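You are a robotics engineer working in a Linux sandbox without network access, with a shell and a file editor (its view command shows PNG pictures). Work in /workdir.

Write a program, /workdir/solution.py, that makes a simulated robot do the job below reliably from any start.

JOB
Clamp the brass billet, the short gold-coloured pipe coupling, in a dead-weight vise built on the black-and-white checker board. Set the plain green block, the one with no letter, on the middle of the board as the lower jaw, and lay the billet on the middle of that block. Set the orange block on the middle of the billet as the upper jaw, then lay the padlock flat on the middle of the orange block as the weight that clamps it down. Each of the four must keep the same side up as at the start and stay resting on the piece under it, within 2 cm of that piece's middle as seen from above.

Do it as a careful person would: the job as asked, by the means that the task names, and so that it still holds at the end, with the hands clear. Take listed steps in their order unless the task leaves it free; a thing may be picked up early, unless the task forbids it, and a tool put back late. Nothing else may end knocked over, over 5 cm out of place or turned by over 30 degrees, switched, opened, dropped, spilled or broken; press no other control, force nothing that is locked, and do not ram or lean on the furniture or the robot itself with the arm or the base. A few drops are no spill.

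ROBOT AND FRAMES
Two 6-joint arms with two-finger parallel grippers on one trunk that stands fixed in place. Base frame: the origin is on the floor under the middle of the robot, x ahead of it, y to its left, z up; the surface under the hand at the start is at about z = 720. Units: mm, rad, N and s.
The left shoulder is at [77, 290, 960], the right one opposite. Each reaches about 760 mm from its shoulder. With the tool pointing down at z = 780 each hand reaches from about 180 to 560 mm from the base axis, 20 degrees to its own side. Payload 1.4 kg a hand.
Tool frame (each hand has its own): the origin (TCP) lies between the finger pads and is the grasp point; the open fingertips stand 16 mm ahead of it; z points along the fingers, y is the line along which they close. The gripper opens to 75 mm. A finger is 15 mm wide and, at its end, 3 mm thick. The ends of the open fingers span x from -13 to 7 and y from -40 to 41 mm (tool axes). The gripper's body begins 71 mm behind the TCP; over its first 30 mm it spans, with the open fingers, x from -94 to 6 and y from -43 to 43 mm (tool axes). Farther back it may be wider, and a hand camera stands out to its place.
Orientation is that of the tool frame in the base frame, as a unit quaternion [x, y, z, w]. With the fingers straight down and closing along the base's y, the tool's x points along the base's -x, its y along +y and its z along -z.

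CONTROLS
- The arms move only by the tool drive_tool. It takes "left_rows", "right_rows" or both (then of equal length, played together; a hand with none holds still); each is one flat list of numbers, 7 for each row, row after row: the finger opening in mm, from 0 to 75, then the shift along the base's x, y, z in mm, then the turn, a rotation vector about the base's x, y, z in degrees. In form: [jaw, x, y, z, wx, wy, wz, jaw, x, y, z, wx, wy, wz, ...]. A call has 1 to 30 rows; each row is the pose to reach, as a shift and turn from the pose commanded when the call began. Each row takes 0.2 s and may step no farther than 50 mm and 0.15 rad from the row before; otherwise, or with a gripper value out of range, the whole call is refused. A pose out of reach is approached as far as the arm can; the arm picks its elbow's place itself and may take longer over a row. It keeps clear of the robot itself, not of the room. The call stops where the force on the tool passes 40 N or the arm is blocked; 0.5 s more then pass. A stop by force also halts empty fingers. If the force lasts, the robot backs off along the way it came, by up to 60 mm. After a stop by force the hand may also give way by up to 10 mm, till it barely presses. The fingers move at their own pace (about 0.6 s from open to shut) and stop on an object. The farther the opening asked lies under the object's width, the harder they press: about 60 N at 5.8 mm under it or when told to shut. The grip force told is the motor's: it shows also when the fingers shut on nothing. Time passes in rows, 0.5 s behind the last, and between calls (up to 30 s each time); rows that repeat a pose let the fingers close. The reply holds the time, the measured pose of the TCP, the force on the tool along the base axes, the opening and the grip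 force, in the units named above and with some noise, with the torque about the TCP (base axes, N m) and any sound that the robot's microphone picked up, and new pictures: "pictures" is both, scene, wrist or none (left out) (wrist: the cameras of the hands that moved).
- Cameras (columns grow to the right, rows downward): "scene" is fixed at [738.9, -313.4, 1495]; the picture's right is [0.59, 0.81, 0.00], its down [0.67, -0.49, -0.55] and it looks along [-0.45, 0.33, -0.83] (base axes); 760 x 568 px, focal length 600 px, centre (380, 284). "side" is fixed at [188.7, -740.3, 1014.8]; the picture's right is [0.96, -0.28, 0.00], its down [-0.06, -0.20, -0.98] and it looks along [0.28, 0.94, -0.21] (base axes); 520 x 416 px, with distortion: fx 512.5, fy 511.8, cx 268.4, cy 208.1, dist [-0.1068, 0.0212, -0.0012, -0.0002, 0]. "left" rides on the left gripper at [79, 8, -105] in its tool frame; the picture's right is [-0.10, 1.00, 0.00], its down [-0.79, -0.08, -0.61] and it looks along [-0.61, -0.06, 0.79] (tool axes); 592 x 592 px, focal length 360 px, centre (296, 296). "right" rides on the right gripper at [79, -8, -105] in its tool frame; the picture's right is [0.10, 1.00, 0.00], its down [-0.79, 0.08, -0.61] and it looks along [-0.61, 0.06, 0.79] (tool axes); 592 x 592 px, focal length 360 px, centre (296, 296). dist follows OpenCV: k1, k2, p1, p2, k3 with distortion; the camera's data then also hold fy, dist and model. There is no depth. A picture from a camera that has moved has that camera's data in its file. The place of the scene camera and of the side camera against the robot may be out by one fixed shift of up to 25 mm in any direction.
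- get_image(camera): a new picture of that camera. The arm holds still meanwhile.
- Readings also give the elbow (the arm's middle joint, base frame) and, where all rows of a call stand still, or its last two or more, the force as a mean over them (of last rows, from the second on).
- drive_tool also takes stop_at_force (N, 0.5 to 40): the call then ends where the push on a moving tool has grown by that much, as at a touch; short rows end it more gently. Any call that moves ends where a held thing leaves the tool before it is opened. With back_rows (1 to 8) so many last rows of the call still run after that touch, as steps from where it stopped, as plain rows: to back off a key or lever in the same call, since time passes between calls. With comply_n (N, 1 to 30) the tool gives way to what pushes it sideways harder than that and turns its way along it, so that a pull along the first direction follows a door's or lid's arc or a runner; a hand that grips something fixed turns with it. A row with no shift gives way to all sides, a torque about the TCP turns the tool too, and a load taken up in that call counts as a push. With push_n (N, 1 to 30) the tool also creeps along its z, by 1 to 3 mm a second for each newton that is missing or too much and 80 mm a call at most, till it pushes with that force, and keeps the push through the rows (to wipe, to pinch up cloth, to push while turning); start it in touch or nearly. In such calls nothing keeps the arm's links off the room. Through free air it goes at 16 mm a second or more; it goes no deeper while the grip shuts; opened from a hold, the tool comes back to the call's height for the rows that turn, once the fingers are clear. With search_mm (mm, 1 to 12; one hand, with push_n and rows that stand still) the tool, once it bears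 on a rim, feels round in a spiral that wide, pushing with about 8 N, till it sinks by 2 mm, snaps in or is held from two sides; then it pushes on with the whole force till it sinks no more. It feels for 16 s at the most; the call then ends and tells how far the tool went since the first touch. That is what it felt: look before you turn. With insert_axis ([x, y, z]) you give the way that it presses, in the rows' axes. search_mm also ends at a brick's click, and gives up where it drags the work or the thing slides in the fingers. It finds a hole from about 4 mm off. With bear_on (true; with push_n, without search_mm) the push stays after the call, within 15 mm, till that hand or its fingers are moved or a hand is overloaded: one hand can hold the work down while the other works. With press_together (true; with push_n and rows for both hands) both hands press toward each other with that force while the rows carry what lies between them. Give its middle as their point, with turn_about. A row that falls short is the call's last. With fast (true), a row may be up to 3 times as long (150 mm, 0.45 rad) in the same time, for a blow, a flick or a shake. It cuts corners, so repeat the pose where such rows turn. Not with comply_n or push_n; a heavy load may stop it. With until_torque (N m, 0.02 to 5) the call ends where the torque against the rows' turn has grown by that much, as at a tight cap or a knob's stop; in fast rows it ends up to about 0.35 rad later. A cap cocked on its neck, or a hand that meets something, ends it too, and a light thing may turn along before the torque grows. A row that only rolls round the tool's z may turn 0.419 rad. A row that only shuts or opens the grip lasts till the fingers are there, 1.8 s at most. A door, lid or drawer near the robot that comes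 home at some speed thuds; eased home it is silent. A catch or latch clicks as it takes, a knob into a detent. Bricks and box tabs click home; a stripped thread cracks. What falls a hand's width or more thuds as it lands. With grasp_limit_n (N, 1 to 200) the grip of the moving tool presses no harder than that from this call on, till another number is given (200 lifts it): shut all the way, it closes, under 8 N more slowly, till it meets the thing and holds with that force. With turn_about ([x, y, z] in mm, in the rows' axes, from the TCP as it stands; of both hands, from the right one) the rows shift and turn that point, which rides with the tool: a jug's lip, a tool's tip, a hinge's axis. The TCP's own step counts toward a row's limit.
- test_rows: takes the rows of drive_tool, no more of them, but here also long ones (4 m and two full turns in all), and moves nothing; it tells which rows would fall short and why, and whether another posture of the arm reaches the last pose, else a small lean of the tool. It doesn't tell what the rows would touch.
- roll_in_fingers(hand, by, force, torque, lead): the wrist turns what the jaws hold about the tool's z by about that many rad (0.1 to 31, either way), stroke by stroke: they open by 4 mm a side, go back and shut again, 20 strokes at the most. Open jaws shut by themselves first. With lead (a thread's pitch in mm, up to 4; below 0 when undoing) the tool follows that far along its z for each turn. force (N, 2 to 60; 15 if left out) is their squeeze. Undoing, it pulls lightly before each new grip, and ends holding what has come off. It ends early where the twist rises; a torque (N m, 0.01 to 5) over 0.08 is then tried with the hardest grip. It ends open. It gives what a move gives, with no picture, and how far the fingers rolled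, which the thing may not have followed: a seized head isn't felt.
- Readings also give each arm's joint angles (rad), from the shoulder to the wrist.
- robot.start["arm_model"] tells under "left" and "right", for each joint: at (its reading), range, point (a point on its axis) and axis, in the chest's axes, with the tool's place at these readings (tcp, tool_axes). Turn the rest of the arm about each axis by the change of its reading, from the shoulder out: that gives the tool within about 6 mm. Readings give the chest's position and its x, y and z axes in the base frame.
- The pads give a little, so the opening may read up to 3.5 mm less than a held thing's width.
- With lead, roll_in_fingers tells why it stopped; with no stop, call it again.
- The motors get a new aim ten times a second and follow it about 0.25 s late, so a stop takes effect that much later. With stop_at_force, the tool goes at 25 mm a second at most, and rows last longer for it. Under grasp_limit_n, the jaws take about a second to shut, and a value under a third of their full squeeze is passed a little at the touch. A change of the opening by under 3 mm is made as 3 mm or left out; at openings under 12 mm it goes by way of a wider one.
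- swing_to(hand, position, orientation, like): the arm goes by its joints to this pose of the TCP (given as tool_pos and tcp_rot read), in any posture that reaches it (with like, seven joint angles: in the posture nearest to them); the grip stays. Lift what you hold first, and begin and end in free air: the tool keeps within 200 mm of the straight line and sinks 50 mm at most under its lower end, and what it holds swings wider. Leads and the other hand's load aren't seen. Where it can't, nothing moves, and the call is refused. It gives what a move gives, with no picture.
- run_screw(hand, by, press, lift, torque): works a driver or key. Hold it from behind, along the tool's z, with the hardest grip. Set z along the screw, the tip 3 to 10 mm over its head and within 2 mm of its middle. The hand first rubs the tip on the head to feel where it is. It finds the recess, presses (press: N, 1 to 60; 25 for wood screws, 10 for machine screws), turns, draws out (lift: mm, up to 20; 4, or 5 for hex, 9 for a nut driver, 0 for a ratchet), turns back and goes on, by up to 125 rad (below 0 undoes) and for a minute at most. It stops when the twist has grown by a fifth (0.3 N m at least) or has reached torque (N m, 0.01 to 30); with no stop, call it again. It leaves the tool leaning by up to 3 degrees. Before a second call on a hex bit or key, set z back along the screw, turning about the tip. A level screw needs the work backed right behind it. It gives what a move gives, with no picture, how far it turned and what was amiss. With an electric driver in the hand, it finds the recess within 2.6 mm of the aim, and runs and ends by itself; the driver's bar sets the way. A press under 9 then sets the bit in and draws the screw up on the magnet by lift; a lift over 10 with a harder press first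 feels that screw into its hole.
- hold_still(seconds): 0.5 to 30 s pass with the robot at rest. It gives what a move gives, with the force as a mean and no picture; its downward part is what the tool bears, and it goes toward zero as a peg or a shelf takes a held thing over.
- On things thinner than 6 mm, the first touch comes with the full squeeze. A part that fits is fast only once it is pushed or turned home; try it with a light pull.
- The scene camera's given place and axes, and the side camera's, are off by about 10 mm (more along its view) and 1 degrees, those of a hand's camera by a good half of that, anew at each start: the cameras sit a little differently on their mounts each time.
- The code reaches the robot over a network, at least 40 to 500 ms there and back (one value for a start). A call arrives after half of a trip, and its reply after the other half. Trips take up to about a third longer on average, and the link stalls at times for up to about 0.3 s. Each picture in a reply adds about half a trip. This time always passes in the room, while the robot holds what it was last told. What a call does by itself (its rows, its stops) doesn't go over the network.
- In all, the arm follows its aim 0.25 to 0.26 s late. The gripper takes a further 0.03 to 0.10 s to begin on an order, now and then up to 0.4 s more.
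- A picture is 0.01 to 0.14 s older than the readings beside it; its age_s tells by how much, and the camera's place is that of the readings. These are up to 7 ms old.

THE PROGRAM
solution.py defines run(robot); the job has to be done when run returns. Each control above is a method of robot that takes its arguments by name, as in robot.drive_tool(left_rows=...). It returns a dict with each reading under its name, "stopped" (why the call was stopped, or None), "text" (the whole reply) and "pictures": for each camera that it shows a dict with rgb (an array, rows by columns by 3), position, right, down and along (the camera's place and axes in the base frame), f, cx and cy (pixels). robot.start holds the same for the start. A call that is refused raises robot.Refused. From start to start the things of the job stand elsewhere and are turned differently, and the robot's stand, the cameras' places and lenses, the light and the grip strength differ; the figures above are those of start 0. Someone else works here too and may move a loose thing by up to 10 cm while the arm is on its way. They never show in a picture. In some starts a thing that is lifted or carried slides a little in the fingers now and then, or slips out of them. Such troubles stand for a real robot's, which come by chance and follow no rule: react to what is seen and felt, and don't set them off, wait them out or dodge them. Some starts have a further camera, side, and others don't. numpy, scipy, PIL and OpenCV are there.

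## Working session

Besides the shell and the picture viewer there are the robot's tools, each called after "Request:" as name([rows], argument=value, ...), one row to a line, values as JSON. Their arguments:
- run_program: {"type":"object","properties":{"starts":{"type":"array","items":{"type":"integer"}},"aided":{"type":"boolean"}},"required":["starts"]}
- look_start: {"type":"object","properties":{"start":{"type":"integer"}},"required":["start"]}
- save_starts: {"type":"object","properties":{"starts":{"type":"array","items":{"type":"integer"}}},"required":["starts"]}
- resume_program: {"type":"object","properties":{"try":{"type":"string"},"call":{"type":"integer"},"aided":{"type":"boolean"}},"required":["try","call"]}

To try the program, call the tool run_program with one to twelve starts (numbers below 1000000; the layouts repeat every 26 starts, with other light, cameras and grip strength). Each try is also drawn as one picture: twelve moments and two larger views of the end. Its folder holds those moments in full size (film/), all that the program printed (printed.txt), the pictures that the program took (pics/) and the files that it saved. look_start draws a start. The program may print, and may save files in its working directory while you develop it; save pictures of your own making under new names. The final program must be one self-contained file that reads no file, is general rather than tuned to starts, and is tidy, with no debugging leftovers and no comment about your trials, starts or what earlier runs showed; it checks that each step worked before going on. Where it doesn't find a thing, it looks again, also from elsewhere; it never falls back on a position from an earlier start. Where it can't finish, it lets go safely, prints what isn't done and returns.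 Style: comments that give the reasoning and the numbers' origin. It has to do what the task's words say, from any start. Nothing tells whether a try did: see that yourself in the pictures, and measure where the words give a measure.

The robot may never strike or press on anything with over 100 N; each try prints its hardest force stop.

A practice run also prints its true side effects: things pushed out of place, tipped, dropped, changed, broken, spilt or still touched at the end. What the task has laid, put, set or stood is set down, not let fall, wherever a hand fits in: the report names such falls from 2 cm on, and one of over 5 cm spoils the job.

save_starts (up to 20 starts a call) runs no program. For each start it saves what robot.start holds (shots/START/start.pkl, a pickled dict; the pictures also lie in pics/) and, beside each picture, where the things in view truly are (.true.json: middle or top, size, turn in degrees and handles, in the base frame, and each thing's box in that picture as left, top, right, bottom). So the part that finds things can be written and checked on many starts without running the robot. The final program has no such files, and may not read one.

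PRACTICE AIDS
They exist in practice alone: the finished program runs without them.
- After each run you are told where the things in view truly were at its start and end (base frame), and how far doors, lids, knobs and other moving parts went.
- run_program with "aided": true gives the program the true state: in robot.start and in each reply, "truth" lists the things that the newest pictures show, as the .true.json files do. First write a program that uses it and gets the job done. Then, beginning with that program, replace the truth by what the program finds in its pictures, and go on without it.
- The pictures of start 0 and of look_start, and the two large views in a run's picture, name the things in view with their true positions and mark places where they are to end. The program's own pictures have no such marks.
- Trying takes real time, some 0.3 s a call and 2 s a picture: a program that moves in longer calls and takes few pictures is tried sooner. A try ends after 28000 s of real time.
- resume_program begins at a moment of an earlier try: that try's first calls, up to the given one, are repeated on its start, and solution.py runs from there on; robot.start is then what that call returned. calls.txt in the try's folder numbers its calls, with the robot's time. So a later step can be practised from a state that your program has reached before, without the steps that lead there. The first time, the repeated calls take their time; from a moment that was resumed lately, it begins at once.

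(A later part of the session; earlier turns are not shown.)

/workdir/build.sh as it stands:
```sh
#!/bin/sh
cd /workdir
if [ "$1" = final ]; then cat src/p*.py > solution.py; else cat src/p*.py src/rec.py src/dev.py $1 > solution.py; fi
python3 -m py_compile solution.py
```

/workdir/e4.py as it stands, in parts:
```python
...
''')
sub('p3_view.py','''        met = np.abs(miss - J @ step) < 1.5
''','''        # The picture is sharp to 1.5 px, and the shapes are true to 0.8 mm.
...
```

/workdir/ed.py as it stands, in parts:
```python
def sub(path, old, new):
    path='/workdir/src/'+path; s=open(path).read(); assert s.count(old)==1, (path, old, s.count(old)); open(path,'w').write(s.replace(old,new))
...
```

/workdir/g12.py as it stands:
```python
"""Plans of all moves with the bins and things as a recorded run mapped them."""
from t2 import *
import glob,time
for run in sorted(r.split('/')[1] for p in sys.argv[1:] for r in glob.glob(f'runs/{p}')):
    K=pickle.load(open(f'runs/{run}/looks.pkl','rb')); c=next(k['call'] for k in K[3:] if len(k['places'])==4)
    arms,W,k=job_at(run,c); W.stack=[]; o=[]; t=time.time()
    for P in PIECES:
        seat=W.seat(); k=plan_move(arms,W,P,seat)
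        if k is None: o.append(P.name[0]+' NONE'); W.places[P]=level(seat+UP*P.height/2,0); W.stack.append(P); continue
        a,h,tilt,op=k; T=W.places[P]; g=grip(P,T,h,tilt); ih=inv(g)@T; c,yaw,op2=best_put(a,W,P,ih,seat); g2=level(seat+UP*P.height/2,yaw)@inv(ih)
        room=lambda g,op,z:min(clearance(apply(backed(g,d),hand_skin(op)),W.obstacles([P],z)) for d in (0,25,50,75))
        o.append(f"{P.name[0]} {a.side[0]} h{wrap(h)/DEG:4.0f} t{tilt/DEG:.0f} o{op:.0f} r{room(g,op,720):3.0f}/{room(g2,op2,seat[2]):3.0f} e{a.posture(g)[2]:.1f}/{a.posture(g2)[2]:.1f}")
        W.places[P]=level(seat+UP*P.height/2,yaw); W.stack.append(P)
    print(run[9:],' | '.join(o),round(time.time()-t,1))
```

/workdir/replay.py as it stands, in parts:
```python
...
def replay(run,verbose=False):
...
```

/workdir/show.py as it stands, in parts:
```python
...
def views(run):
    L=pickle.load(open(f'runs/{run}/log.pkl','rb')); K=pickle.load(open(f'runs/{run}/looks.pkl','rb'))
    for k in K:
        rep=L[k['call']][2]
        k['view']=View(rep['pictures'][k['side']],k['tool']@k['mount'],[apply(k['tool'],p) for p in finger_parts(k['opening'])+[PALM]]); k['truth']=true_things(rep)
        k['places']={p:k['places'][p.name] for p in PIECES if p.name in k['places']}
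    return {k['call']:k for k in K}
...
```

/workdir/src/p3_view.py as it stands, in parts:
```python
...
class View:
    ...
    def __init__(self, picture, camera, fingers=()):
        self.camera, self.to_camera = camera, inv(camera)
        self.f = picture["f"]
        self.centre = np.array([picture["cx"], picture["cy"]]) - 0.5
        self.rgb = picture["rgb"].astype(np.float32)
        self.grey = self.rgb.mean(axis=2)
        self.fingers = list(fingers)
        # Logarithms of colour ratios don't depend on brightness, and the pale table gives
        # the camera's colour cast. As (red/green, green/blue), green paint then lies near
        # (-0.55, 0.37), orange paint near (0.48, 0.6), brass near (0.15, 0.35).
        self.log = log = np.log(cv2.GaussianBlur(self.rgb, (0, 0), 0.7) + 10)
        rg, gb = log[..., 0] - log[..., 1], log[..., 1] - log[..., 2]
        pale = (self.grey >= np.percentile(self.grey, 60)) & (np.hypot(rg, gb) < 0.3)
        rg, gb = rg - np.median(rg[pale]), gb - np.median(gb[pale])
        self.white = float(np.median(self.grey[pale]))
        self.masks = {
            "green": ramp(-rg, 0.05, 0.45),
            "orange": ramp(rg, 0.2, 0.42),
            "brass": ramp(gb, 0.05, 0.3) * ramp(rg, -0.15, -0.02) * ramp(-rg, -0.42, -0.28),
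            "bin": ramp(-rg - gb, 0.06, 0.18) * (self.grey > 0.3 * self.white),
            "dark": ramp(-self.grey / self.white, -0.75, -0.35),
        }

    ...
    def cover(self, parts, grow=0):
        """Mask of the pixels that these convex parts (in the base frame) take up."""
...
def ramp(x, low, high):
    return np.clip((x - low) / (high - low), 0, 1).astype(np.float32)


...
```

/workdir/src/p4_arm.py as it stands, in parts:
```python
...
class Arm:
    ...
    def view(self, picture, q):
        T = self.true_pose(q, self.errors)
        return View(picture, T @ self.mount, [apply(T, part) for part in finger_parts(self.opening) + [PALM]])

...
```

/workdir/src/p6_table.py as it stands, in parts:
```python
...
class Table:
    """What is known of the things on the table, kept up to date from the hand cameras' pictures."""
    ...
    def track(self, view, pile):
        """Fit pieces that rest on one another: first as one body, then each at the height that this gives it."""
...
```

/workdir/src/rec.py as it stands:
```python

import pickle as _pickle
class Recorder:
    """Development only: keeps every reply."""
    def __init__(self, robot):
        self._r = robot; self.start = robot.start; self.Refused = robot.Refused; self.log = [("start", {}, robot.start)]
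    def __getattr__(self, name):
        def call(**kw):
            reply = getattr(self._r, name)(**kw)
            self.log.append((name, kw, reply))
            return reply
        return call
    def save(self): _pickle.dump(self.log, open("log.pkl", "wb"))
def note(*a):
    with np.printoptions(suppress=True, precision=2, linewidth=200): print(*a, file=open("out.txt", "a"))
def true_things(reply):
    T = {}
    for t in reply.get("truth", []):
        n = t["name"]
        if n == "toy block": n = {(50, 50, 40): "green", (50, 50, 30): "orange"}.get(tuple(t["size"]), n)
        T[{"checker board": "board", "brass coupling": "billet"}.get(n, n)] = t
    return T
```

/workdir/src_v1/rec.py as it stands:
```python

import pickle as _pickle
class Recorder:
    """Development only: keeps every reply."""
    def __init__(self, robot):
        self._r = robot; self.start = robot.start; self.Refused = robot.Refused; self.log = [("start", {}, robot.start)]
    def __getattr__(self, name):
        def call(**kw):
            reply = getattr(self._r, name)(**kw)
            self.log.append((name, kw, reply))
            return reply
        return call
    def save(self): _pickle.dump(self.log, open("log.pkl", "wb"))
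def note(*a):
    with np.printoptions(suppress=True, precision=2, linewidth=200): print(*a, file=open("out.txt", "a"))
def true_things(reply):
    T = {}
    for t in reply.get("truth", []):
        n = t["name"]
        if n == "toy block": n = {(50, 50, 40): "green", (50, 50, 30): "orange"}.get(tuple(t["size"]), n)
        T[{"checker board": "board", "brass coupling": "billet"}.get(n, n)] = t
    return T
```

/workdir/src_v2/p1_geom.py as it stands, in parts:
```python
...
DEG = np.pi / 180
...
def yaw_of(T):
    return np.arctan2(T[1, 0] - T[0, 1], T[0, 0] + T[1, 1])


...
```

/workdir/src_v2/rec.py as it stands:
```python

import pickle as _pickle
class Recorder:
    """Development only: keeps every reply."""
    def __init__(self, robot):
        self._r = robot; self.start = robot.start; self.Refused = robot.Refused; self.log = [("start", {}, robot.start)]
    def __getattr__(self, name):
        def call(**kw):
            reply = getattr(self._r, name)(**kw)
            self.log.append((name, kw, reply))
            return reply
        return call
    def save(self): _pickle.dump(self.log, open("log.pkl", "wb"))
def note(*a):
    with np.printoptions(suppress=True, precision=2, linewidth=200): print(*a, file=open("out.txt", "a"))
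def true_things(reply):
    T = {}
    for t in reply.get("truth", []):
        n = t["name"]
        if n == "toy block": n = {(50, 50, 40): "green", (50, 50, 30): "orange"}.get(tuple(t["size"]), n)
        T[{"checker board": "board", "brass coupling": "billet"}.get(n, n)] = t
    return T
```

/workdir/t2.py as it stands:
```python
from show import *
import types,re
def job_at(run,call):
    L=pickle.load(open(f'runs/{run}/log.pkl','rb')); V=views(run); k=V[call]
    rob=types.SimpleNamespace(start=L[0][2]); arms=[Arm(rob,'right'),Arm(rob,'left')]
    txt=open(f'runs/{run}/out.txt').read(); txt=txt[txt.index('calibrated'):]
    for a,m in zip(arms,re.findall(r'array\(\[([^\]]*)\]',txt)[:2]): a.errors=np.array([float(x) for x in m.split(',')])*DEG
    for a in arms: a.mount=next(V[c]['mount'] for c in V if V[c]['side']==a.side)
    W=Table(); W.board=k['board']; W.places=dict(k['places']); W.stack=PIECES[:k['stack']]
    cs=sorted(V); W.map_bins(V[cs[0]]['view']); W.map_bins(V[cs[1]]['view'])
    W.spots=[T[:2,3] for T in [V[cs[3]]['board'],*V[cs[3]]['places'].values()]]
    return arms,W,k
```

```bash
cd /workdir && cat ed.py show.py replay.py seg.sh rel.py && sed -i 's/W.map_bins(V\[cs\[1\]\]/W.map_bins(V[cs[2]]/' t2.py && ./build.sh && cat > h1.py <<'EOF'
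from show import *
import glob
for run in sorted(r.split('/')[1] for r in glob.glob('runs/01[12]_*')):
    V=views(run); cs=sorted(V); o=[]
    for c in (cs[0],cs[2]):
        v=V[c]['view']; log=v.log
        rg, gb = log[..., 0] - log[..., 1], log[..., 1] - log[..., 2]
        pale = (v.grey >= np.percentile(v.grey, 60)) & (np.hypot(rg, gb) < 0.3)
        rg, gb = rg - np.median(rg[pale]), gb - np.median(gb[pale])
        m=(v.masks['bin']>0.5)&(v.cover(v.fingers,8)==0)
        m=cv2.morphologyEx(m.astype(np.uint8), cv2.MORPH_OPEN, np.ones((7, 7), np.uint8))
        n,lab,st,_=cv2.connectedComponentsWithStats(m)
        for k in range(1,n):
            if st[k,4]>600: o.append(f"{st[k,4]}:rg{np.median(rg[lab==k]):.2f} gb{np.median(gb[lab==k]):.2f} ({np.percentile(gb[lab==k],99):.2f})")
        o.append('|')
    print(run,*o)
EOF
python3 h1.py
```

```text
def sub(path, old, new):
    path='/workdir/src/'+path; s=open(path).read(); assert s.count(old)==1, (path, old, s.count(old)); open(path,'w').write(s.replace(old,new))
def between(path, a, b, new):
    path='/workdir/src/'+path; s=open(path).read(); i=s.index(a); j=s.index(b,i) if b else len(s); open(path,'w').write(s[:i]+new+s[j:])
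from lib import *
def views(run):
    L=pickle.load(open(f'runs/{run}/log.pkl','rb')); K=pickle.load(open(f'runs/{run}/looks.pkl','rb'))
    for k in K:
        rep=L[k['call']][2]
        k['view']=View(rep['pictures'][k['side']],k['tool']@k['mount'],[apply(k['tool'],p) for p in finger_parts(k['opening'])+[PALM]]); k['truth']=true_things(rep)
        k['places']={p:k['places'][p.name] for p in PIECES if p.name in k['places']}
    return {k['call']:k for k in K}
def tile(k,z=1,crop=None):
    v=k['view']; im=cv2.resize(v.rgb.astype(np.uint8),None,fx=z,fy=z,interpolation=cv2.INTER_CUBIC); W=Table(); W.places=k['places']
    for p,T in k['places'].items():
        _,px,_,_=outline(v,p.at(T),v.cover(W.hiders(v,[p],T),3))
        for u in px: cv2.circle(im,tuple(int(x) for x in np.round((u+.5)*z-.5)),0 if z<2 else 1,(255,0,255) if p.name in k['seen'] or p.name==k['held'] else (0,0,255),-1)
    if crop: im=im[crop[1]*z:crop[3]*z,crop[0]*z:crop[2]*z].copy()
    cv2.putText(im,str(k['call']),(5,22),0,0.8,(255,0,0),2); return im
if __name__=='__main__':
    V=views(sys.argv[1]); ims=[tile(V[int(c)],2,(130,0,460,400)) for c in sys.argv[2:]]
    while len(ims)%3 and len(ims)>3: ims.append(0*ims[0])
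    cv2.imwrite('viz/a.png',np.vstack([np.hstack(ims[i:i+3]) for i in range(0,len(ims),3)])[:,:,::-1])
"""Replays the looks of recorded runs through the present perception code."""
from show import *
import types,time
P_={p.name:p for p in PIECES}
def replay(run,verbose=False):
    V=views(run); cs=sorted(V); job=Job.__new__(Job); job.table=W=Table(); W.board=V[cs[0]]['board']; job.held=None; prev=None; errs=[]
    for n,c in enumerate(cs):
        k=V[c]; v=k['view']; held=P_.get(k['held']); job.arm=types.SimpleNamespace(tool=k['tool'],opening=k['opening'],grip_force=50)
        W.stack=list(itertools.takewhile(lambda p:p in W.places,PIECES[:k['stack']]))
        if held and not job.held:
            T=W.places[held]; tl=prev['tool']; tilt=np.arccos(-tl[2,2]); goal=grip(held,T,heading_of(tl),tilt)
            job.in_hand=inv(goal)@level(T[:3,3],yaw_of(T)); job.in_hand[[0,2],3]=apply(inv(tl),T[:3,3])[[0,2]]
        if job.held and not held:
            T=prev['tool']@job.in_hand; W.places[job.held]=level([T[0,3],T[1,3],(W.seat()[2] if T[2,3]>745 else 720)+job.held.height/2],yaw_of(T))
        job.held=held; msg=''
        try:
            if held: job.find_in_hand(v)
        except Trouble as t: msg=str(t)
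        W.update(v,held)
        if n in (0,2): W.map_bins(v)
        p=W.due(); tr=k['truth']
        if p in W.places and np.linalg.norm(W.offset(p))<40:
            b=PIECES[len(W.stack)-1] if W.stack else None; bn=b.name.split()[0] if b else 'board'; pn=p.name.split()[0]
            if pn in tr and bn in tr:
                est=apply(W.places[p],p.box.mean(0))-(W.places[b][:3,3] if b else W.board[:3,3]-5*UP)
                e=est-(np.array(tr[pn]['centre'])-tr[bn]['centre']); errs.append((pn,bool(held),e))
                if verbose or (np.linalg.norm(e)>3.5 and p is not GREEN) or np.linalg.norm(e)>7: msg+=f' {pn} err {e.round(1)} {job.in_hand[:3,3].round(1) if held else ""} seen {[getattr(s,"name",s)[:3] for s in W.seen]}'
        lost=set(k['seen'])-{getattr(s,'name',s) for s in W.seen}
        if lost: msg+=f' no longer seen {lost}'
        for q in W.seen:
            if q!='board' and q.name.split()[0] in tr and np.linalg.norm(W.places[q][:3,3]-tr[q.name.split()[0]]['centre'])>32: msg+=f' FALSE {q.name}'
        if msg: print(run,c,msg)
        prev=k
    return errs
if __name__=='__main__':
    import glob
    runs=sorted(r.split('/')[1] for p in sys.argv[1:] if p!='-v' for r in glob.glob(f'runs/{p}'))
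    E=sum((replay(r,'-v' in sys.argv) for r in runs),[])
    for n in ('green','billet','orange','padlock'):
        for h in (True,False):
            A=np.array([e for m,hh,e in E if m==n and hh==h])
            if len(A): print(n,h,len(A),'mean',A.mean(0),'sd',A.std(0),'max',np.abs(A).max(0))
#!/bin/sh
# seg.sh run from to
awk -v a=$2 -v b=$3 '{ if (match($0,/\[[0-9]+ [0-9]+s\]/)) { split(substr($0,RSTART+1,RLENGTH),p," "); c=p[1]+0 } if (c>=a && c<=b) print }' runs/$1/out.txt | sed -E 's/ lost \[\]//; s/ +/ /g; s/ lead \[[^]]*\]//; s/ n[0-9] pace [0-9]+//; s/ (right|left)//' | cut -c1-${4:-190}
import re,sys,glob
# the last offsets before and after every release
for f in sorted(sum((glob.glob(f'runs/{p}*/out.txt') for p in sys.argv[1:]),[])):
    L=open(f).read().split('\n'); print(f)
    for i,l in enumerate(L):
        if 'RELEASE' in l:
            b=[x for x in L[:i] if 'offset' in x][-2:]; a=[x for x in L[i:] if 'offset' in x][:1]
            h=[x for x in L[:i] if 'held' in x][-1].split()[1]
            print('  ',f'{h:8}',' -> '.join(re.sub(r' +',' ',re.sub(r'board \w+|offset|yaw.*','',x)) for x in b+a))
011_start0 30870:rg-0.04 gb-0.11 (-0.09) 10185:rg-0.04 gb-0.10 (-0.09) | 26783:rg-0.04 gb-0.11 (-0.09) 9606:rg-0.04 gb-0.11 (-0.09) |
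011_start10 29938:rg-0.04 gb-0.11 (-0.09) 11201:rg-0.04 gb-0.11 (-0.09) | 31853:rg-0.04 gb-0.11 (-0.09) 8297:rg-0.04 gb-0.11 (-0.09) |
011_start15 29586:rg-0.05 gb-0.11 (-0.10) 13251:rg-0.04 gb-0.11 (-0.09) | 34288:rg-0.05 gb-0.11 (-0.09) 7928:rg-0.04 gb-0.11 (-0.09) |
011_start16 25675:rg-0.05 gb-0.11 (-0.10) 11108:rg-0.04 gb-0.11 (-0.10) | 25383:rg-0.04 gb-0.11 (-0.09) 8196:rg-0.04 gb-0.11 (-0.10) |
011_start23 45442:rg-0.04 gb-0.11 (-0.09) 7223:rg-0.04 gb-0.10 (-0.09) | 32664:rg-0.04 gb-0.11 (-0.09) 11201:rg-0.04 gb-0.11 (-0.09) |
011_start24 34693:rg-0.04 gb-0.11 (-0.09) 13363:rg-0.04 gb-0.11 (-0.09) | 46222:rg-0.04 gb-0.11 (-0.10) 5664:rg-0.04 gb-0.10 (-0.09) |
011_start5 40398:rg-0.04 gb-0.11 (-0.10) 8769:rg-0.04 gb-0.11 (-0.10) | 38915:rg-0.04 gb-0.11 (-0.09) 10366:rg-0.04 gb-0.11 (-0.09) |
011_start9 38041:rg-0.05 gb-0.12 (-0.10) 10864:rg-0.04 gb-0.11 (-0.09) | 36520:rg-0.05 gb-0.11 (-0.10) 8153:rg-0.05 gb-0.11 (-0.09) |
012_start1 31451:rg-0.04 gb-0.11 (-0.10) 650:rg-0.04 gb-0.11 (-0.09) 7841:rg-0.04 gb-0.10 (-0.09) | 26489:rg-0.04 gb-0.11 (-0.09) 9113:rg-0.04 gb-0.11 (-0.10) |
012_start11 34033:rg-0.04 gb-0.11 (-0.10) 11956:rg-0.04 gb-0.10 (-0.09) | 40460:rg-0.04 gb-0.10 (-0.09) 6885:rg-0.04 gb-0.10 (-0.09) |
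012_start12 29693:rg-0.04 gb-0.11 (-0.09) 10956:rg-0.04 gb-0.10 (-0.09) | 31686:rg-0.04 gb-0.10 (-0.08) 7155:rg-0.04 gb-0.10 (-0.09) |
012_start13 38783:rg-0.05 gb-0.11 (-0.10) 6960:rg-0.04 gb-0.11 (-0.09) | 28212:rg-0.04 gb-0.11 (-0.09) 13328:rg-0.05 gb-0.11 (-0.09) |
012_start14 32262:rg-0.05 gb-0.12 (-0.10) 10961:rg-0.04 gb-0.11 (-0.10) | 30102:rg-0.05 gb-0.11 (-0.09) 8654:rg-0.04 gb-0.11 (-0.09) |
012_start17 39399:rg-0.05 gb-0.11 (-0.10) 7697:rg-0.04 gb-0.11 (-0.09) | 36940:rg-0.04 gb-0.11 (-0.09) 11054:rg-0.04 gb-0.11 (-0.09) |
012_start2 42168:rg-0.05 gb-0.11 (-0.09) 8122:rg-0.04 gb-0.11 (-0.09) | 40032:rg-0.04 gb-0.11 (-0.09) 8913:rg-0.04 gb-0.11 (-0.09) |
012_start3 32366:rg-0.04 gb-0.11 (-0.09) 10750:rg-0.04 gb-0.11 (-0.09) | 31475:rg-0.04 gb-0.11 (-0.09) 8931:rg-0.04 gb-0.11 (-0.09) |
012_start4 29205:rg-0.05 gb-0.11 (-0.09) 10017:rg-0.04 gb-0.10 (-0.09) | 30161:rg-0.04 gb-0.11 (-0.09) 8662:rg-0.05 gb-0.11 (-0.09) |
012_start6 34545:rg-0.04 gb-0.11 (-0.09) 14302:rg-0.04 gb-0.11 (-0.09) | 44002:rg-0.04 gb-0.11 (-0.09) 6984:rg-0.04 gb-0.10 (-0.09) |
012_start7 31697:rg-0.05 gb-0.11 (-0.10) 8303:rg-0.04 gb-0.11 (-0.09) | 27502:rg-0.05 gb-0.11 (-0.09) 9719:rg-0.05 gb-0.11 (-0.10) |
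012_start8 31251:rg-0.04 gb-0.11 (-0.09) 8061:rg-0.04 gb-0.11 (-0.09) | 26068:rg-0.04 gb-0.11 (-0.09) 14514:rg-0.04 gb-0.11 (-0.10) |
```

```bash
cd /workdir && cat > e5.py <<'EOF'
from ed import *
sub('p3_view.py','''"bin": ramp(-rg - gb, 0.06, 0.18) * (self.grey > 0.3 * self.white),''','''"bin": ramp(-rg - gb, 0.06, 0.18) * (gb < 0) * (self.grey > 0.3 * self.white),''')
sub('p3_view.py','''        # (-0.55, 0.37), orange paint near (0.48, 0.6), brass near (0.15, 0.35).''','''        # (-0.55, 0.37), orange paint near (0.48, 0.6), brass near (0.15, 0.35), the bins near (-0.04, -0.11).''')
EOF
python3 e5.py && ./build.sh && cat lib.py | head -20 && time python3 g12.py '01[12]_*'
```

```text
import glob as _g
for _f in sorted(_g.glob('/workdir/src/p*.py'))+['/workdir/src/rec.py']: exec(compile(open(_f).read(),_f,'exec'))
import pickle, json, sys
np.set_printoptions(suppress=True,linewidth=200,precision=2)
def start(i): return pickle.load(open(f'/workdir/shots/{i}/start.pkl','rb'))
from kin import truth
def draw(view,parts,hidden=None,im=None,k=3,col=(255,0,0)):
    if im is None: im=cv2.resize(view.rgb.astype(np.uint8),None,fx=k,fy=k,interpolation=cv2.INTER_CUBIC)
    _,px,_,_=outline(view,parts,view.cover([]) if hidden is None else hidden)
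    for u in px: cv2.circle(im,tuple(int(x) for x in np.round((u+.5)*k-.5)),1,col,-1)
    return im
0 g r h  39 t30 o75 r 14/ 37 e1.4/0.9 | b r h   0 t35 o75 r 31/ 38 e1.8/1.1 | o l h -22 t45 o75 r 28/ 56 e1.9/1.0 | p r h   1 t35 o75 r 33/ 39 e2.5/1.0 6.3
10 g r h  38 t30 o75 r 43/ 25 e1.1/1.4 | b r h   1 t25 o75 r 33/ 22 e1.8/1.2 | o l h  37 t45 o75 r 21/ 59 e1.2/1.0 | p r h   2 t20 o75 r 36/ 34 e2.0/1.0 3.6
15 g r h  94 t40 o75 r 33/ 13 e1.4/1.4 | b r h   0 t30 o75 r 30/ 24 e2.0/1.0 | o l h  -5 t45 o75 r 41/ 37 e2.0/1.0 | p r h  -1 t25 o75 r 30/ 21 e2.0/1.0 6.7
16 g l h  -3 t40 o75 r 63/ 21 e2.3/1.0 | b l h   1 t40 o75 r 66/ 43 e1.4/1.1 | o l h  -9 t45 o75 r 20/ 45 e1.7/1.2 | p r h   2 t45 o75 r 63/ 91 e2.5/1.0 5.1
23 g r h   2 t20 o75 r 30/ 52 e1.5/1.2 | b r h   2 t20 o66 r  8/ 52 e2.2/1.2 | o r h  19 t25 o75 r 34/ 53 e1.1/1.3 | p r h   2 t20 o75 r 49/ 52 e2.3/1.1 2.1
24 g r h  94 t25 o75 r 26/ 32 e1.1/1.4 | b l h   1 t20 o66 r 20/ 25 e2.0/1.0 | o l h -15 t25 o75 r 38/ 40 e2.0/1.2 | p r h   1 t15 o75 r 28/ 36 e1.7/0.9 2.6
5 g r h  89 t20 o75 r 44/ 25 e1.1/1.5 | b r h  -3 t15 o75 r 27/ 26 e1.9/1.3 | o l h   0 t40 o75 r 19/ 53 e1.9/1.1 | p r h   0 t25 o54 r 10/ 41 e2.2/1.6 3.5
9 g r h  10 t15 o75 r 26/ 13 e1.0/1.2 | b r h   2 t25 o75 r 19/ 22 e1.2/1.3 | o r h  12 t30 o75 r 64/ 27 e1.0/1.6 | p r h   1 t20 o75 r 42/ 27 e2.2/1.3 4.5
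1 g r h  62 t30 o75 r 28/ 63 e1.0/1.2 | b r h   1 t30 o75 r 30/ 65 e1.7/1.2 | o l h  29 t45 o75 r  9/ 81 e1.1/1.3 | p r h   0 t30 o75 r 56/ 65 e2.1/1.1 4.6
11 g r h  81 t30 o75 r 28/ 49 e1.0/1.1 | b l h  -2 t30 o75 r 48/ 59 e2.0/1.2 | o l h  43 t35 o75 r 23/ 63 e1.6/1.3 | p r h  -1 t30 o75 r 73/ 55 e2.1/1.0 3.4
12 g r h  86 t40 o75 r 35/  7 e1.7/1.2 | b r h  -1 t35 o75 r 41/ 24 e1.6/1.0 | o l h  11 t45 o75 r 35/ 35 e1.6/0.9 | p r h  -0 t30 o75 r 45/ 21 e2.4/1.0 6.6
13 g r h  43 t25 o75 r 61/ 45 e1.3/1.1 | b r h   0 t25 o75 r 36/ 57 e1.7/1.1 | o r h  46 t40 o64 r 13/ 58 e1.0/1.6 | p r h  -1 t25 o75 r 47/ 60 e2.3/1.0 3.1
14 g l h -33 t35 o75 r 38/ 25 e2.3/1.1 | b l h   2 t35 o75 r 26/ 38 e2.0/1.1 | o l h -26 t35 o64 r  9/ 45 e1.6/1.0 | p l h   2 t35 o75 r 28/ 51 e1.6/1.0 5.4
17 g r h  63 t30 o75 r 28/ 22 e1.0/1.7 | b r h  -2 t20 o75 r 42/ 23 e1.6/1.5 | o l h -14 t45 o64 r  9/ 64 e1.8/1.2 | p r h  -1 t15 o75 r 19/ 32 e2.3/1.2 3.2
2 g r h  30 t20 o75 r 60/ 37 e1.1/1.3 | b r h  -0 t15 o75 r 36/ 38 e1.9/1.1 | o l h  47 t35 o75 r 17/ 54 e1.4/1.1 | p r h  -1 t15 o75 r 30/ 42 e2.4/1.0 2.0
3 g r h  57 t35 o75 r 47/ 18 e1.7/1.2 | b r h   1 t30 o75 r 29/ 24 e1.3/1.0 | o r h  71 t40 o75 r 20/ 26 e0.8/1.5 | p r h   1 t25 o75 r 32/ 21 e2.1/1.0 5.6
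4 g r h  64 t30 o75 r 28/ 38 e1.4/1.1 | b r h  -1 t30 o75 r 36/ 44 e2.1/1.1 | o l h   2 t35 o75 r 36/ 54 e1.8/1.0 | p r h  -2 t30 o75 r 49/ 45 e2.3/1.0 5.3
6 g r h  38 t25 o75 r 42/ 31 e1.1/1.1 | b r h   0 t25 o75 r 19/ 28 e1.6/1.1 | o l h -29 t30 o64 r 21/ 45 e1.8/1.2 | p r h   0 t25 o75 r 43/ 37 e2.0/1.0 3.8
7 g l h -27 t35 o75 r 51/ 31 e2.3/1.0 | b l h   1 t35 o75 r 44/ 77 e1.7/1.0 | o l h  62 t40 o64 r 12/ 78 e1.0/1.2 | p r h   0 t35 o75 r 28/ 88 e2.5/0.9 5.2
8 g r h  36 t20 o75 r 24/ 44 e1.1/1.2 | b r h  -3 t20 o75 r 48/ 45 e1.6/1.2 | o r h  11 t40 o75 r 42/ 53 e1.0/1.8 | p r h  -2 t20 o75 r 37/ 57 e2.1/1.1 3.0
real	1m44.537s
user	1m38.860s
sys	0m5.775s
```

```bash
cd /workdir && time python3 replay.py '012_*'
```

```text
012_start11 73  billet err [ 3.2 -1.3 -0.1] [ 0.6 -0.1 10.9] seen ['gre']
012_start11 90  orange err [ 1.1 -0.7 -4. ] [ 3.7 -0.3 11.6] seen ['gre']
012_start11 92  orange err [ 1.1 -1.2 -3.3] [ 3.7 -0.3 11.6] seen ['gre']
012_start14 50  green err [ 3.1 -5.5 -3.8] [ 3.3 -0.6  6.5] seen ['boa']
012_start14 52  green err [ 3.7 -5.  -3.8] [ 3.4 -0.9  6.7] seen ['boa']
012_start14 54  green err [ 3.3 -6.7 -3.8] [ 3.3 -1.   6.5] seen ['boa']
012_start14 181  billet err [ 3.4 -1.4 -1.1] [ 2.6 -0.4 11.1] seen ['gre', 'ora']
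012_start14 208  no longer seen {'green block'}
012_start14 215  no longer seen {'billet'}
012_start14 218  no longer seen {'billet'}
012_start14 224  no longer seen {'billet'}
012_start14 227  no longer seen {'billet'}
012_start14 230  no longer seen {'billet'}
012_start14 233  no longer seen {'billet'}
012_start14 236  no longer seen {'billet'}
012_start14 239  no longer seen {'billet'}
012_start14 242  no longer seen {'billet'}
012_start4 49  green err [ 4.8  5.5 -1.5] [1.5 1.  6.7] seen ['boa', 'ora']
012_start4 51  green err [ 5.3  5.4 -1.4] [1.5 1.  6.7] seen ['boa', 'ora']
012_start4 53  green err [ 4.9  5.1 -2.3] [1.5 1.1 6.7] seen ['boa', 'ora']
012_start4 55  green err [ 4.5  5.8 -1.9] [1.5 1.1 6.7] seen ['boa', 'ora']
012_start4 79  billet err [-3.8  0.4 -0.3]  seen ['bil', 'ora']
012_start4 92  orange err [ 6.8 -4.8 -6.6] [ 0.8 -0.9  9.6] seen ['gre', 'bil']
012_start4 96  orange err [ 2.6 -2.4 -1.6] [ 0.7 -0.8  9.4] seen ['gre', 'bil']
012_start4 138  no longer seen {'green block'}
green True 43 mean [ 2.04  1.21 -1.61] sd [2.28 3.13 1.12] max [5.87 6.67 4.02]
green False 15 mean [ 0.97  0.59 -0.38] sd [2.38 3.08 0.69] max [4.69 4.62 1.73]
billet True 41 mean [ 0.6  -0.01 -0.15] sd [1.1  0.74 0.75] max [3.44 1.5  1.76]
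billet False 17 mean [ 0.22 -0.32 -0.42] sd [1.41 0.72 0.26] max [3.76 1.51 0.59]
orange True 31 mean [ 0.31 -0.55 -0.01] sd [1.55 1.04 1.69] max [6.82 4.83 6.6 ]
orange False 9 mean [ 0.1  -0.32  0.38] sd [0.72 0.37 0.31] max [1.49 0.84 0.51]
padlock True 32 mean [ 0.23 -0.09 -0.36] sd [0.83 0.48 0.71] max [1.98 1.18 2.04]
padlock False 10 mean [ 0.8  -0.38 -0.27] sd [1.13 0.56 0.34] max [2.91 1.23 0.75]
real	2m42.814s
user	2m41.836s
sys	0m1.635s
```

```bash
cd /workdir && ./seg.sh 012_start14 170 220 | grep -v follow; cat t8.py; python3 t8.py 012_start14 208 212 215 218 224 227
```

```text
[170 333s] look tool [438.5 52.2 776.2] open 75.0 seen ['green', 'billet', 'orange', 'padlock'] stack 1
[172 336s] look tool [457.8 39.1 741.4] open 75.0 seen ['billet'] stack 1
[175 341s] look tool [459. 38.9 754. ] open 51.3 seen ['green'] stack 1
 held billet in hand [ 1.6 -0.7 12.2] pose [463.6 35.4 743.0 -30.2 -0.0 -0.2] fit (0.48, 0.68, 14) TRUE [[459.0, 26.0, 744.0], 1]
[175 341s] PUT billet
[177 346s] look tool [585.4 53.9 812.1] open 51.3 seen ['green'] stack 1
 held billet in hand [ 1.6 -0.8 12.2] pose [590.7 51.6 801.2 -14.8 0.3 -0.1] fit (0.66, 0.67, 7) TRUE [[586.0, 38.0, 803.0], 1]
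 offset [-1.5 1.4 19.4] board False true [-4. 2. 53.] yaw -106.0 
[179 349s] look tool [585. 54.2 795.3] open 51.3 seen ['green'] stack 1
 held billet in hand [ 1.5 -0.7 12.2] pose [590.3 52.2 784.3 -14.9 0.6 -0.4] fit (0.68, 0.68, 7) TRUE [[586.0, 39.0, 786.0], 1]
 offset [-0.7 1.8 1.7] board False true [-4. 3. 36.] yaw -106.0 
[181 351s] look tool [584.9 54.8 792.7] open 51.3 seen ['green', 'orange'] stack 1
 held billet in hand [ 1.5 -0.5 12.2] pose [590.2 52.9 781.7 -14.8 0.6 -0.4] fit (0.66, 0.71, 7) TRUE [[585.0, 39.0, 784.0], 1]
 offset [-1.2 2.3 -0.7] board False true [-6. 4. 34.] yaw -106.0 
[181 351s] RELEASE
[184 357s] look tool [545.5 64.2 853.7] open 75.0 seen ['green', 'billet', 'orange'] stack 1
 offset [-10.2 4. 4.6] board False true [-6. 4. 34.] yaw -106.0 
[184 357s] TAKE billet heading -15 tilt 35 open 75.0 [586.8 54.3 783.2 -15.1 0.0 -0.1]
[187 362s] look tool [540. 66.3 852.5] open 75.0 seen ['green', 'billet', 'orange'] stack 1
 offset [-5.6 3.3 0. ] board False true [-6. 4. 34.] yaw -106.0 
[189 365s] look tool [558.7 61.9 829.8] open 75.0 seen ['green', 'billet', 'orange'] stack 1
 offset [-6. 2.6 0. ] board False true [-6. 4. 34.] yaw -106.0 
[191 368s] look tool [581.7 53.7 794.1] open 75.0 seen ['green', 'billet', 'orange'] stack 1
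 offset [-5.7 3.3 -0. ] board False true [-6. 4. 34.] yaw -106.0 
[193 371s] look tool [581.8 54.5 792.4] open 75.0 seen ['green', 'billet', 'orange'] stack 1
 offset [-5.7 3.3 0. ] board False true [-6. 4. 34.] yaw -106.0 
[196 376s] look tool [579.4 56.2 799.2] open 51.3 seen ['green', 'orange'] stack 1
 held billet in hand [ 0.3 -0.5 10.5] pose [584.7 54.1 790.4 -16.6 0.3 -0.2] fit (0.57, 0.58, 7) TRUE [[582.0, 41.0, 790.0], 1]
 offset [-7.1 4.4 6.5] board False true [-9. 6. 40.] yaw -108.0 
[196 376s] PUT billet
[198 379s] look tool [584.5 51.6 810.1] open 51.3 seen ['green'] stack 1
 held billet in hand [ 0.4 -0.8 10.5] pose [589.7 49.4 801.2 -15.3 0.4 -0.1] fit (0.65, 0.67, 7) TRUE [[587.0, 35.0, 802.0], 1]
 offset [-2.6 -1.5 19.1] board False true [-4. 0. 52.] yaw -107.0 
[200 382s] TROUBLE the billet is not seen where the fingers should hold it | None
[200 382s] RECOVER
[202 385s] PUT billet
[203 387s] TROUBLE the arm was stopped | stopped in row 6 (left hand): the held thing left the tool; the commanded pose is now the measured one
[203 387s] RECOVER
[208 394s] look tool [561.5 59.2 876.2] open 75.0 seen ['green', 'billet'] stack 1
 offset [ 7.6 2.1 -0.7] board False true [ 7. 2. 34.] yaw -105.0 
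[208 394s] TROUBLE no hand can get at the orange block | None
[208 394s] RECOVER
[212 402s] look tool [534. 64.8 919.5] open 75.0 seen ['green'] stack 2
[212 402s] TROUBLE no hand can get at the orange block | None
[212 402s] RECOVER
[215 407s] look tool [533.8 64.7 919.5] open 75.0 seen ['green', 'billet'] stack 2
[215 407s] TROUBLE no hand can get at the orange block | None
[215 407s] RECOVER
[218 412s] look tool [533.6 64.7 919.6] open 75.0 seen ['green', 'billet'] stack 2
[218 412s] TROUBLE no hand can get at the orange block | None
[218 412s] RECOVER
from show import *
V=views(sys.argv[1]); 
cv2.imwrite('viz/a.png',np.hstack([tile(V[int(c)],3,(180,20,420,360)) for c in sys.argv[2:]])[:,:,::-1])
```

View /workdir/viz/a.png

```text
read_image /workdir/viz/a.png failed: ret.returncode=1, ret.stderr=b'convert: the picture is 4320x1020 pixels; each side may be at most 4096\n'
```

```bash
cd /workdir && python3 t8.py 012_start14 198 208 212 215
```

```text
(no output)
```

View /workdir/viz/a.png

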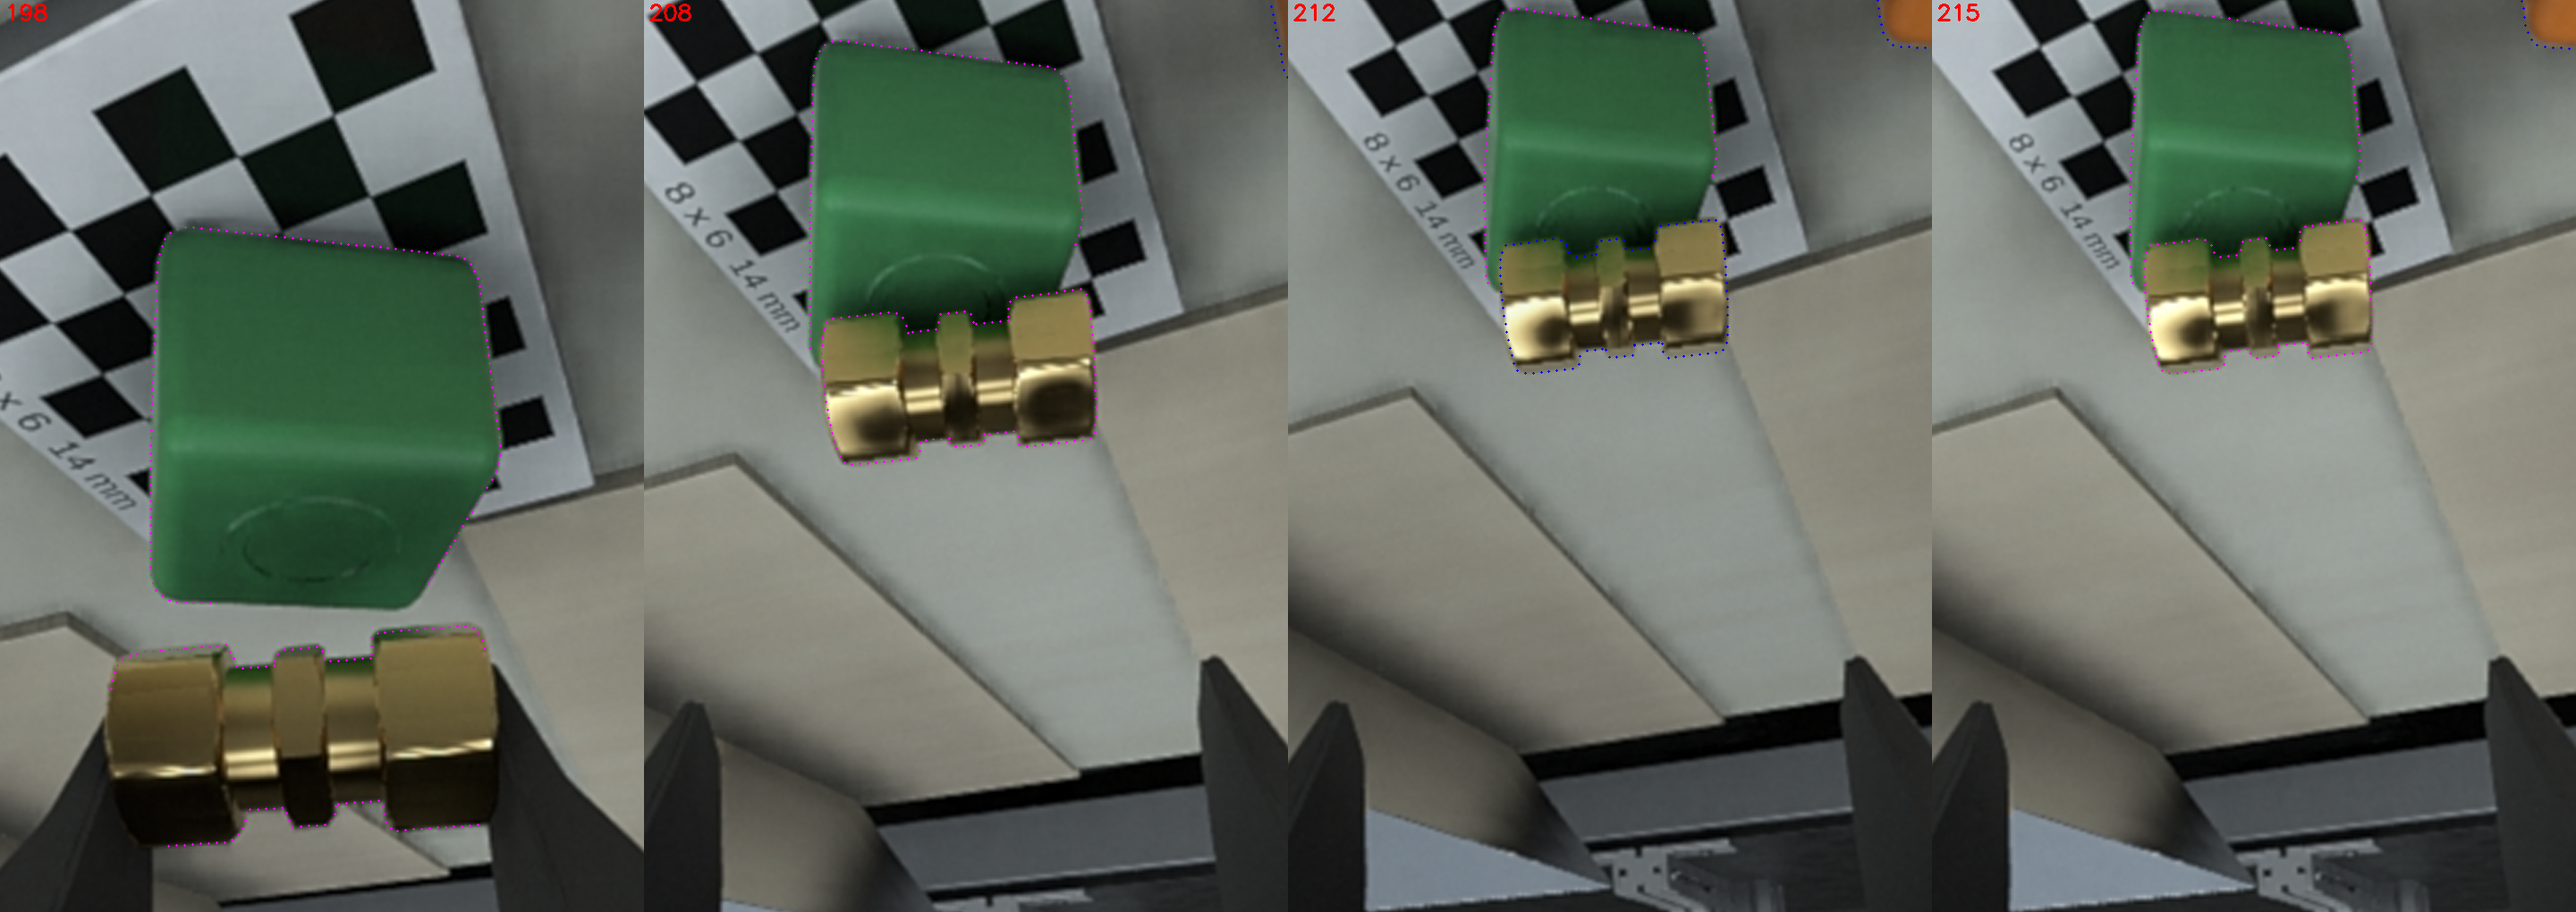

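```bash
cd /workdir && cat > h2.py <<'EOF'
import replay as R, sys
import lib
from show import *
G=Table.track.__globals__
_ref=G['refit']; cur={}
def refit2(view,shapes,guess,spread,hiders,reach):
    f=_ref(view,shapes,guess,spread,hiders,reach)
    if cur['c'] in want: print('  ',cur['c'],[s[0] for s in shapes],'guess',guess[:3,3].round(1),'->',f.T[:3,3].round(1),round(yaw_of(f.T)/DEG,1),'seen %.2f edged %.2f match %.2f'%(f.seen,f.edged,f.match),'dist',int(np.linalg.norm(guess[:3,3]-view.camera[:3,3])))
    return f
G['refit']=refit2
_v=R.views
def views2(run):
    V=_v(run)
    for c,k in V.items(): k['view'].call=c
    return V
R.views=views2
_u=Table.update
def upd(self,view,held=None): cur['c']=view.call; return _u(self,view,held)
Table.update=upd
want=[int(c) for c in sys.argv[2:]]
R.replay(sys.argv[1])
EOF
python3 h2.py 012_start14 198 208 212 215 218 221| grep -v "no longer"; python3 h2.py 012_start4 77 79 82 92 94 96 98 100 138
```

```text
012_start14 50  green err [ 3.1 -5.5 -3.8] [ 3.3 -0.6  6.5] seen ['boa']
012_start14 52  green err [ 3.7 -5.  -3.8] [ 3.4 -0.9  6.7] seen ['boa']
012_start14 54  green err [ 3.3 -6.7 -3.8] [ 3.3 -1.   6.5] seen ['boa']
012_start14 181  billet err [ 3.4 -1.4 -1.1] [ 2.6 -0.4 11.1] seen ['gre', 'ora']
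   198 ['orange'] guess [575.3 152.4 733.5] -> [576.3 154.2 731.7] -25.3 seen 0.34 edged 1.00 match 1.00 dist 170
   198 ['brass'] guess [391.9 -62.6 726.4] -> [391.9 -62.6 726.4] 1.7 seen 0.00 edged 0.00 match 0.00 dist 210
   198 ['green'] guess [591.7  49.7 750.6] -> [592.3  50.8 748.6] 59.6 seen 0.80 edged 0.88 match 0.88 dist 168
   208 ['orange'] guess [575.3 152.4 733.5] -> [574.5 153.3 733.8] -25.7 seen 0.37 edged 1.00 match 1.00 dist 229
   208 ['brass'] guess [391.9 -62.6 726.4] -> [391.9 -62.6 726.4] 1.7 seen 0.00 edged 0.00 match 0.00 dist 251
   208 ['green', 'brass'] guess [592.3  50.8 748.6] -> [588.8  50.2 751.2] 60.5 seen 1.00 edged 0.41 match 0.34 dist 229
   212 ['orange'] guess [575.3 152.4 733.5] -> [574.9 153.1 733.6] -25.8 seen 0.33 edged 1.00 match 1.00 dist 277
   212 ['brass'] guess [391.9 -62.6 726.4] -> [391.9 -62.6 726.4] 1.7 seen 0.00 edged 0.00 match 0.00 dist 284
   212 ['green', 'brass'] guess [592.3  50.8 748.6] -> [593.8  50.1 745.7] 60.9 seen 1.00 edged 0.67 match 0.65 dist 279
   212 ['green'] guess [593.8  50.1 745.7] -> [593.8  50.1 745.7] 61.3 seen 0.57 edged 0.92 match 0.92 dist 282
   212 ['brass'] guess [599.   51.4 779.2] -> [601.8  50.8 779.2] -13.3 seen 1.00 edged 0.58 match 0.53 dist 262
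   215 ['orange'] guess [575.3 152.4 733.5] -> [575.  153.2 733.5] -25.8 seen 0.34 edged 1.00 match 1.00 dist 277
   215 ['brass'] guess [391.9 -62.6 726.4] -> [391.9 -62.6 726.4] 1.7 seen 0.00 edged 0.00 match 0.00 dist 284
   215 ['green', 'brass'] guess [593.8  50.1 745.7] -> [593.9  50.  745.6] 60.7 seen 1.00 edged 0.66 match 0.64 dist 282
   215 ['green'] guess [593.9  50.  745.6] -> [593.8  49.9 745.6] 61.0 seen 0.57 edged 0.91 match 0.91 dist 282
   215 ['brass'] guess [599.   51.3 779.1] -> [601.8  50.7 779.1] -13.6 seen 1.00 edged 0.59 match 0.52 dist 262
   218 ['orange'] guess [575.3 152.4 733.5] -> [575.2 153.3 733.3] -25.7 seen 0.34 edged 1.00 match 1.00 dist 277
   218 ['brass'] guess [391.9 -62.6 726.4] -> [391.9 -62.6 726.4] 1.7 seen 0.00 edged 0.00 match 0.00 dist 284
   218 ['green', 'brass'] guess [593.9  50.  745.6] -> [594.   49.9 745.7] 60.7 seen 1.00 edged 0.67 match 0.65 dist 283
   218 ['green'] guess [594.   49.9 745.7] -> [593.9  49.9 745.7] 60.8 seen 0.57 edged 0.85 match 0.85 dist 283
   218 ['brass'] guess [599.1  51.3 779.2] -> [602.   50.8 779.2] -13.7 seen 1.00 edged 0.59 match 0.54 dist 263
   221 ['orange'] guess [575.3 152.4 733.5] -> [574.8 153.2 733.7] -25.7 seen 0.34 edged 1.00 match 1.00 dist 277
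   221 ['brass'] guess [391.9 -62.6 726.4] -> [391.9 -62.6 726.4] 1.7 seen 0.00 edged 0.00 match 0.00 dist 284
   221 ['green', 'brass'] guess [594.   49.9 745.7] -> [594.1  50.2 745.5] 61.0 seen 1.00 edged 0.64 match 0.62 dist 283
   221 ['green'] guess [594.1  50.2 745.5] -> [594.2  50.3 745.5] 61.3 seen 0.56 edged 0.92 match 0.92 dist 283
   221 ['brass'] guess [599.2  51.6 779. ] -> [602.   51.1 779. ] -13.3 seen 1.00 edged 0.58 match 0.53 dist 263
012_start4 49  green err [ 4.8  5.5 -1.5] [1.5 1.  6.7] seen ['ora', 'boa']
012_start4 51  green err [ 5.3  5.4 -1.4] [1.5 1.  6.7] seen ['ora', 'boa']
012_start4 53  green err [ 4.9  5.1 -2.3] [1.5 1.1 6.7] seen ['ora', 'boa']
012_start4 55  green err [ 4.5  5.8 -1.9] [1.5 1.1 6.7] seen ['ora', 'boa']
   79 ['brass'] guess [393.7 -73.8 733.5] -> [393.7 -73.8 733.5] 178.7 seen 0.00 edged 0.00 match 0.00 dist 195
   79 ['orange'] guess [540.4 160.5 732.9] -> [531.8 159.1 732.7] 2.8 seen 1.00 edged 1.00 match 1.00 dist 338
   79 ['brass'] guess [ 403.6 -186.6  726.3] -> [ 403.6 -186.6  726.3] -1.4 seen 0.00 edged 0.00 match 0.00 dist 214
   79 ['green'] guess [570.1 -21.6 748.5] -> [564.7 -21.7 749.5] -59.7 seen 1.00 edged 0.58 match 0.56 dist 229
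012_start4 79  billet err [-3.8  0.4 -0.3]  seen ['bil', 'ora']
   92 ['brass'] guess [ 403.6 -186.6  726.3] -> [ 403.6 -186.6  726.3] -1.4 seen 0.00 edged 0.00 match 0.00 dist 293
   92 ['green', 'brass'] guess [570.1 -21.6 748.5] -> [564.4 -21.8 755.6] -60.0 seen 0.74 edged 0.60 match 0.55 dist 189
   92 ['green'] guess [564.4 -21.8 755.6] -> [564.3 -21.8 755.6] -59.8 seen 0.70 edged 0.74 match 0.69 dist 181
   92 ['brass'] guess [559.  -21.4 789.2] -> [561.3 -21.4 789.2] 32.7 seen 0.69 edged 0.67 match 0.57 dist 156
012_start4 92  orange err [ 6.8 -4.8 -6.6] [ 0.8 -0.9  9.6] seen ['gre', 'bil']
   96 ['brass'] guess [ 403.6 -186.6  726.3] -> [ 403.6 -186.6  726.3] -1.4 seen 0.00 edged 0.00 match 0.00 dist 307
   96 ['green', 'brass'] guess [564.3 -21.8 755.6] -> [566.7 -25.9 750.9] -61.7 seen 0.91 edged 0.82 match 0.79 dist 201
   96 ['green'] guess [566.7 -25.9 750.9] -> [566.3 -26.  750.8] -60.2 seen 0.70 edged 0.92 match 0.87 dist 207
   96 ['brass'] guess [564.4 -25.4 784.4] -> [564.6 -25.4 784.4] 30.4 seen 0.91 edged 0.85 match 0.76 dist 183
012_start4 96  orange err [ 2.6 -2.4 -1.6] [ 0.7 -0.8  9.4] seen ['gre', 'bil']
   100 ['brass'] guess [ 403.6 -186.6  726.3] -> [ 403.6 -186.6  726.3] -1.4 seen 0.00 edged 0.00 match 0.00 dist 308
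   100 ['green', 'brass'] guess [566.3 -26.  750.8] -> [567.1 -25.4 750.2] -60.5 seen 1.00 edged 0.85 match 0.81 dist 208
   100 ['green'] guess [567.1 -25.4 750.2] -> [567.  -25.2 750.2] -60.0 seen 0.61 edged 0.89 match 0.85 dist 208
   100 ['brass'] guess [565.6 -24.8 783.7] -> [565.7 -24.9 783.7] 30.0 seen 1.00 edged 0.79 match 0.76 dist 183
   138 ['brass'] guess [ 403.6 -186.6  726.3] -> [ 405.7 -188.8  725.7] -1.1 seen 1.00 edged 0.96 match 0.96 dist 205
   138 ['green', 'brass', 'orange'] guess [566.9 -25.5 748.5] -> [568.  -24.9 748.5] 28.4 seen 0.41 edged 0.80 match 0.78 dist 380
   138 ['green'] guess [568.  -24.9 748.5] -> [568.3 -25.  748.5] 27.9 seen 0.39 edged 0.85 match 0.85 dist 381
   138 ['brass'] guess [566.4 -24.4 782. ] -> [566.2 -24.5 782. ] 28.7 seen 0.17 edged 0.67 match 0.58 dist 372
   138 ['orange'] guess [566.9 -22.3 810.5] -> [566.9 -22.3 810.5] 58.3 seen 0.00 edged 0.00 match 0.00 dist 370
012_start4 138  no longer seen {'green block'}
```

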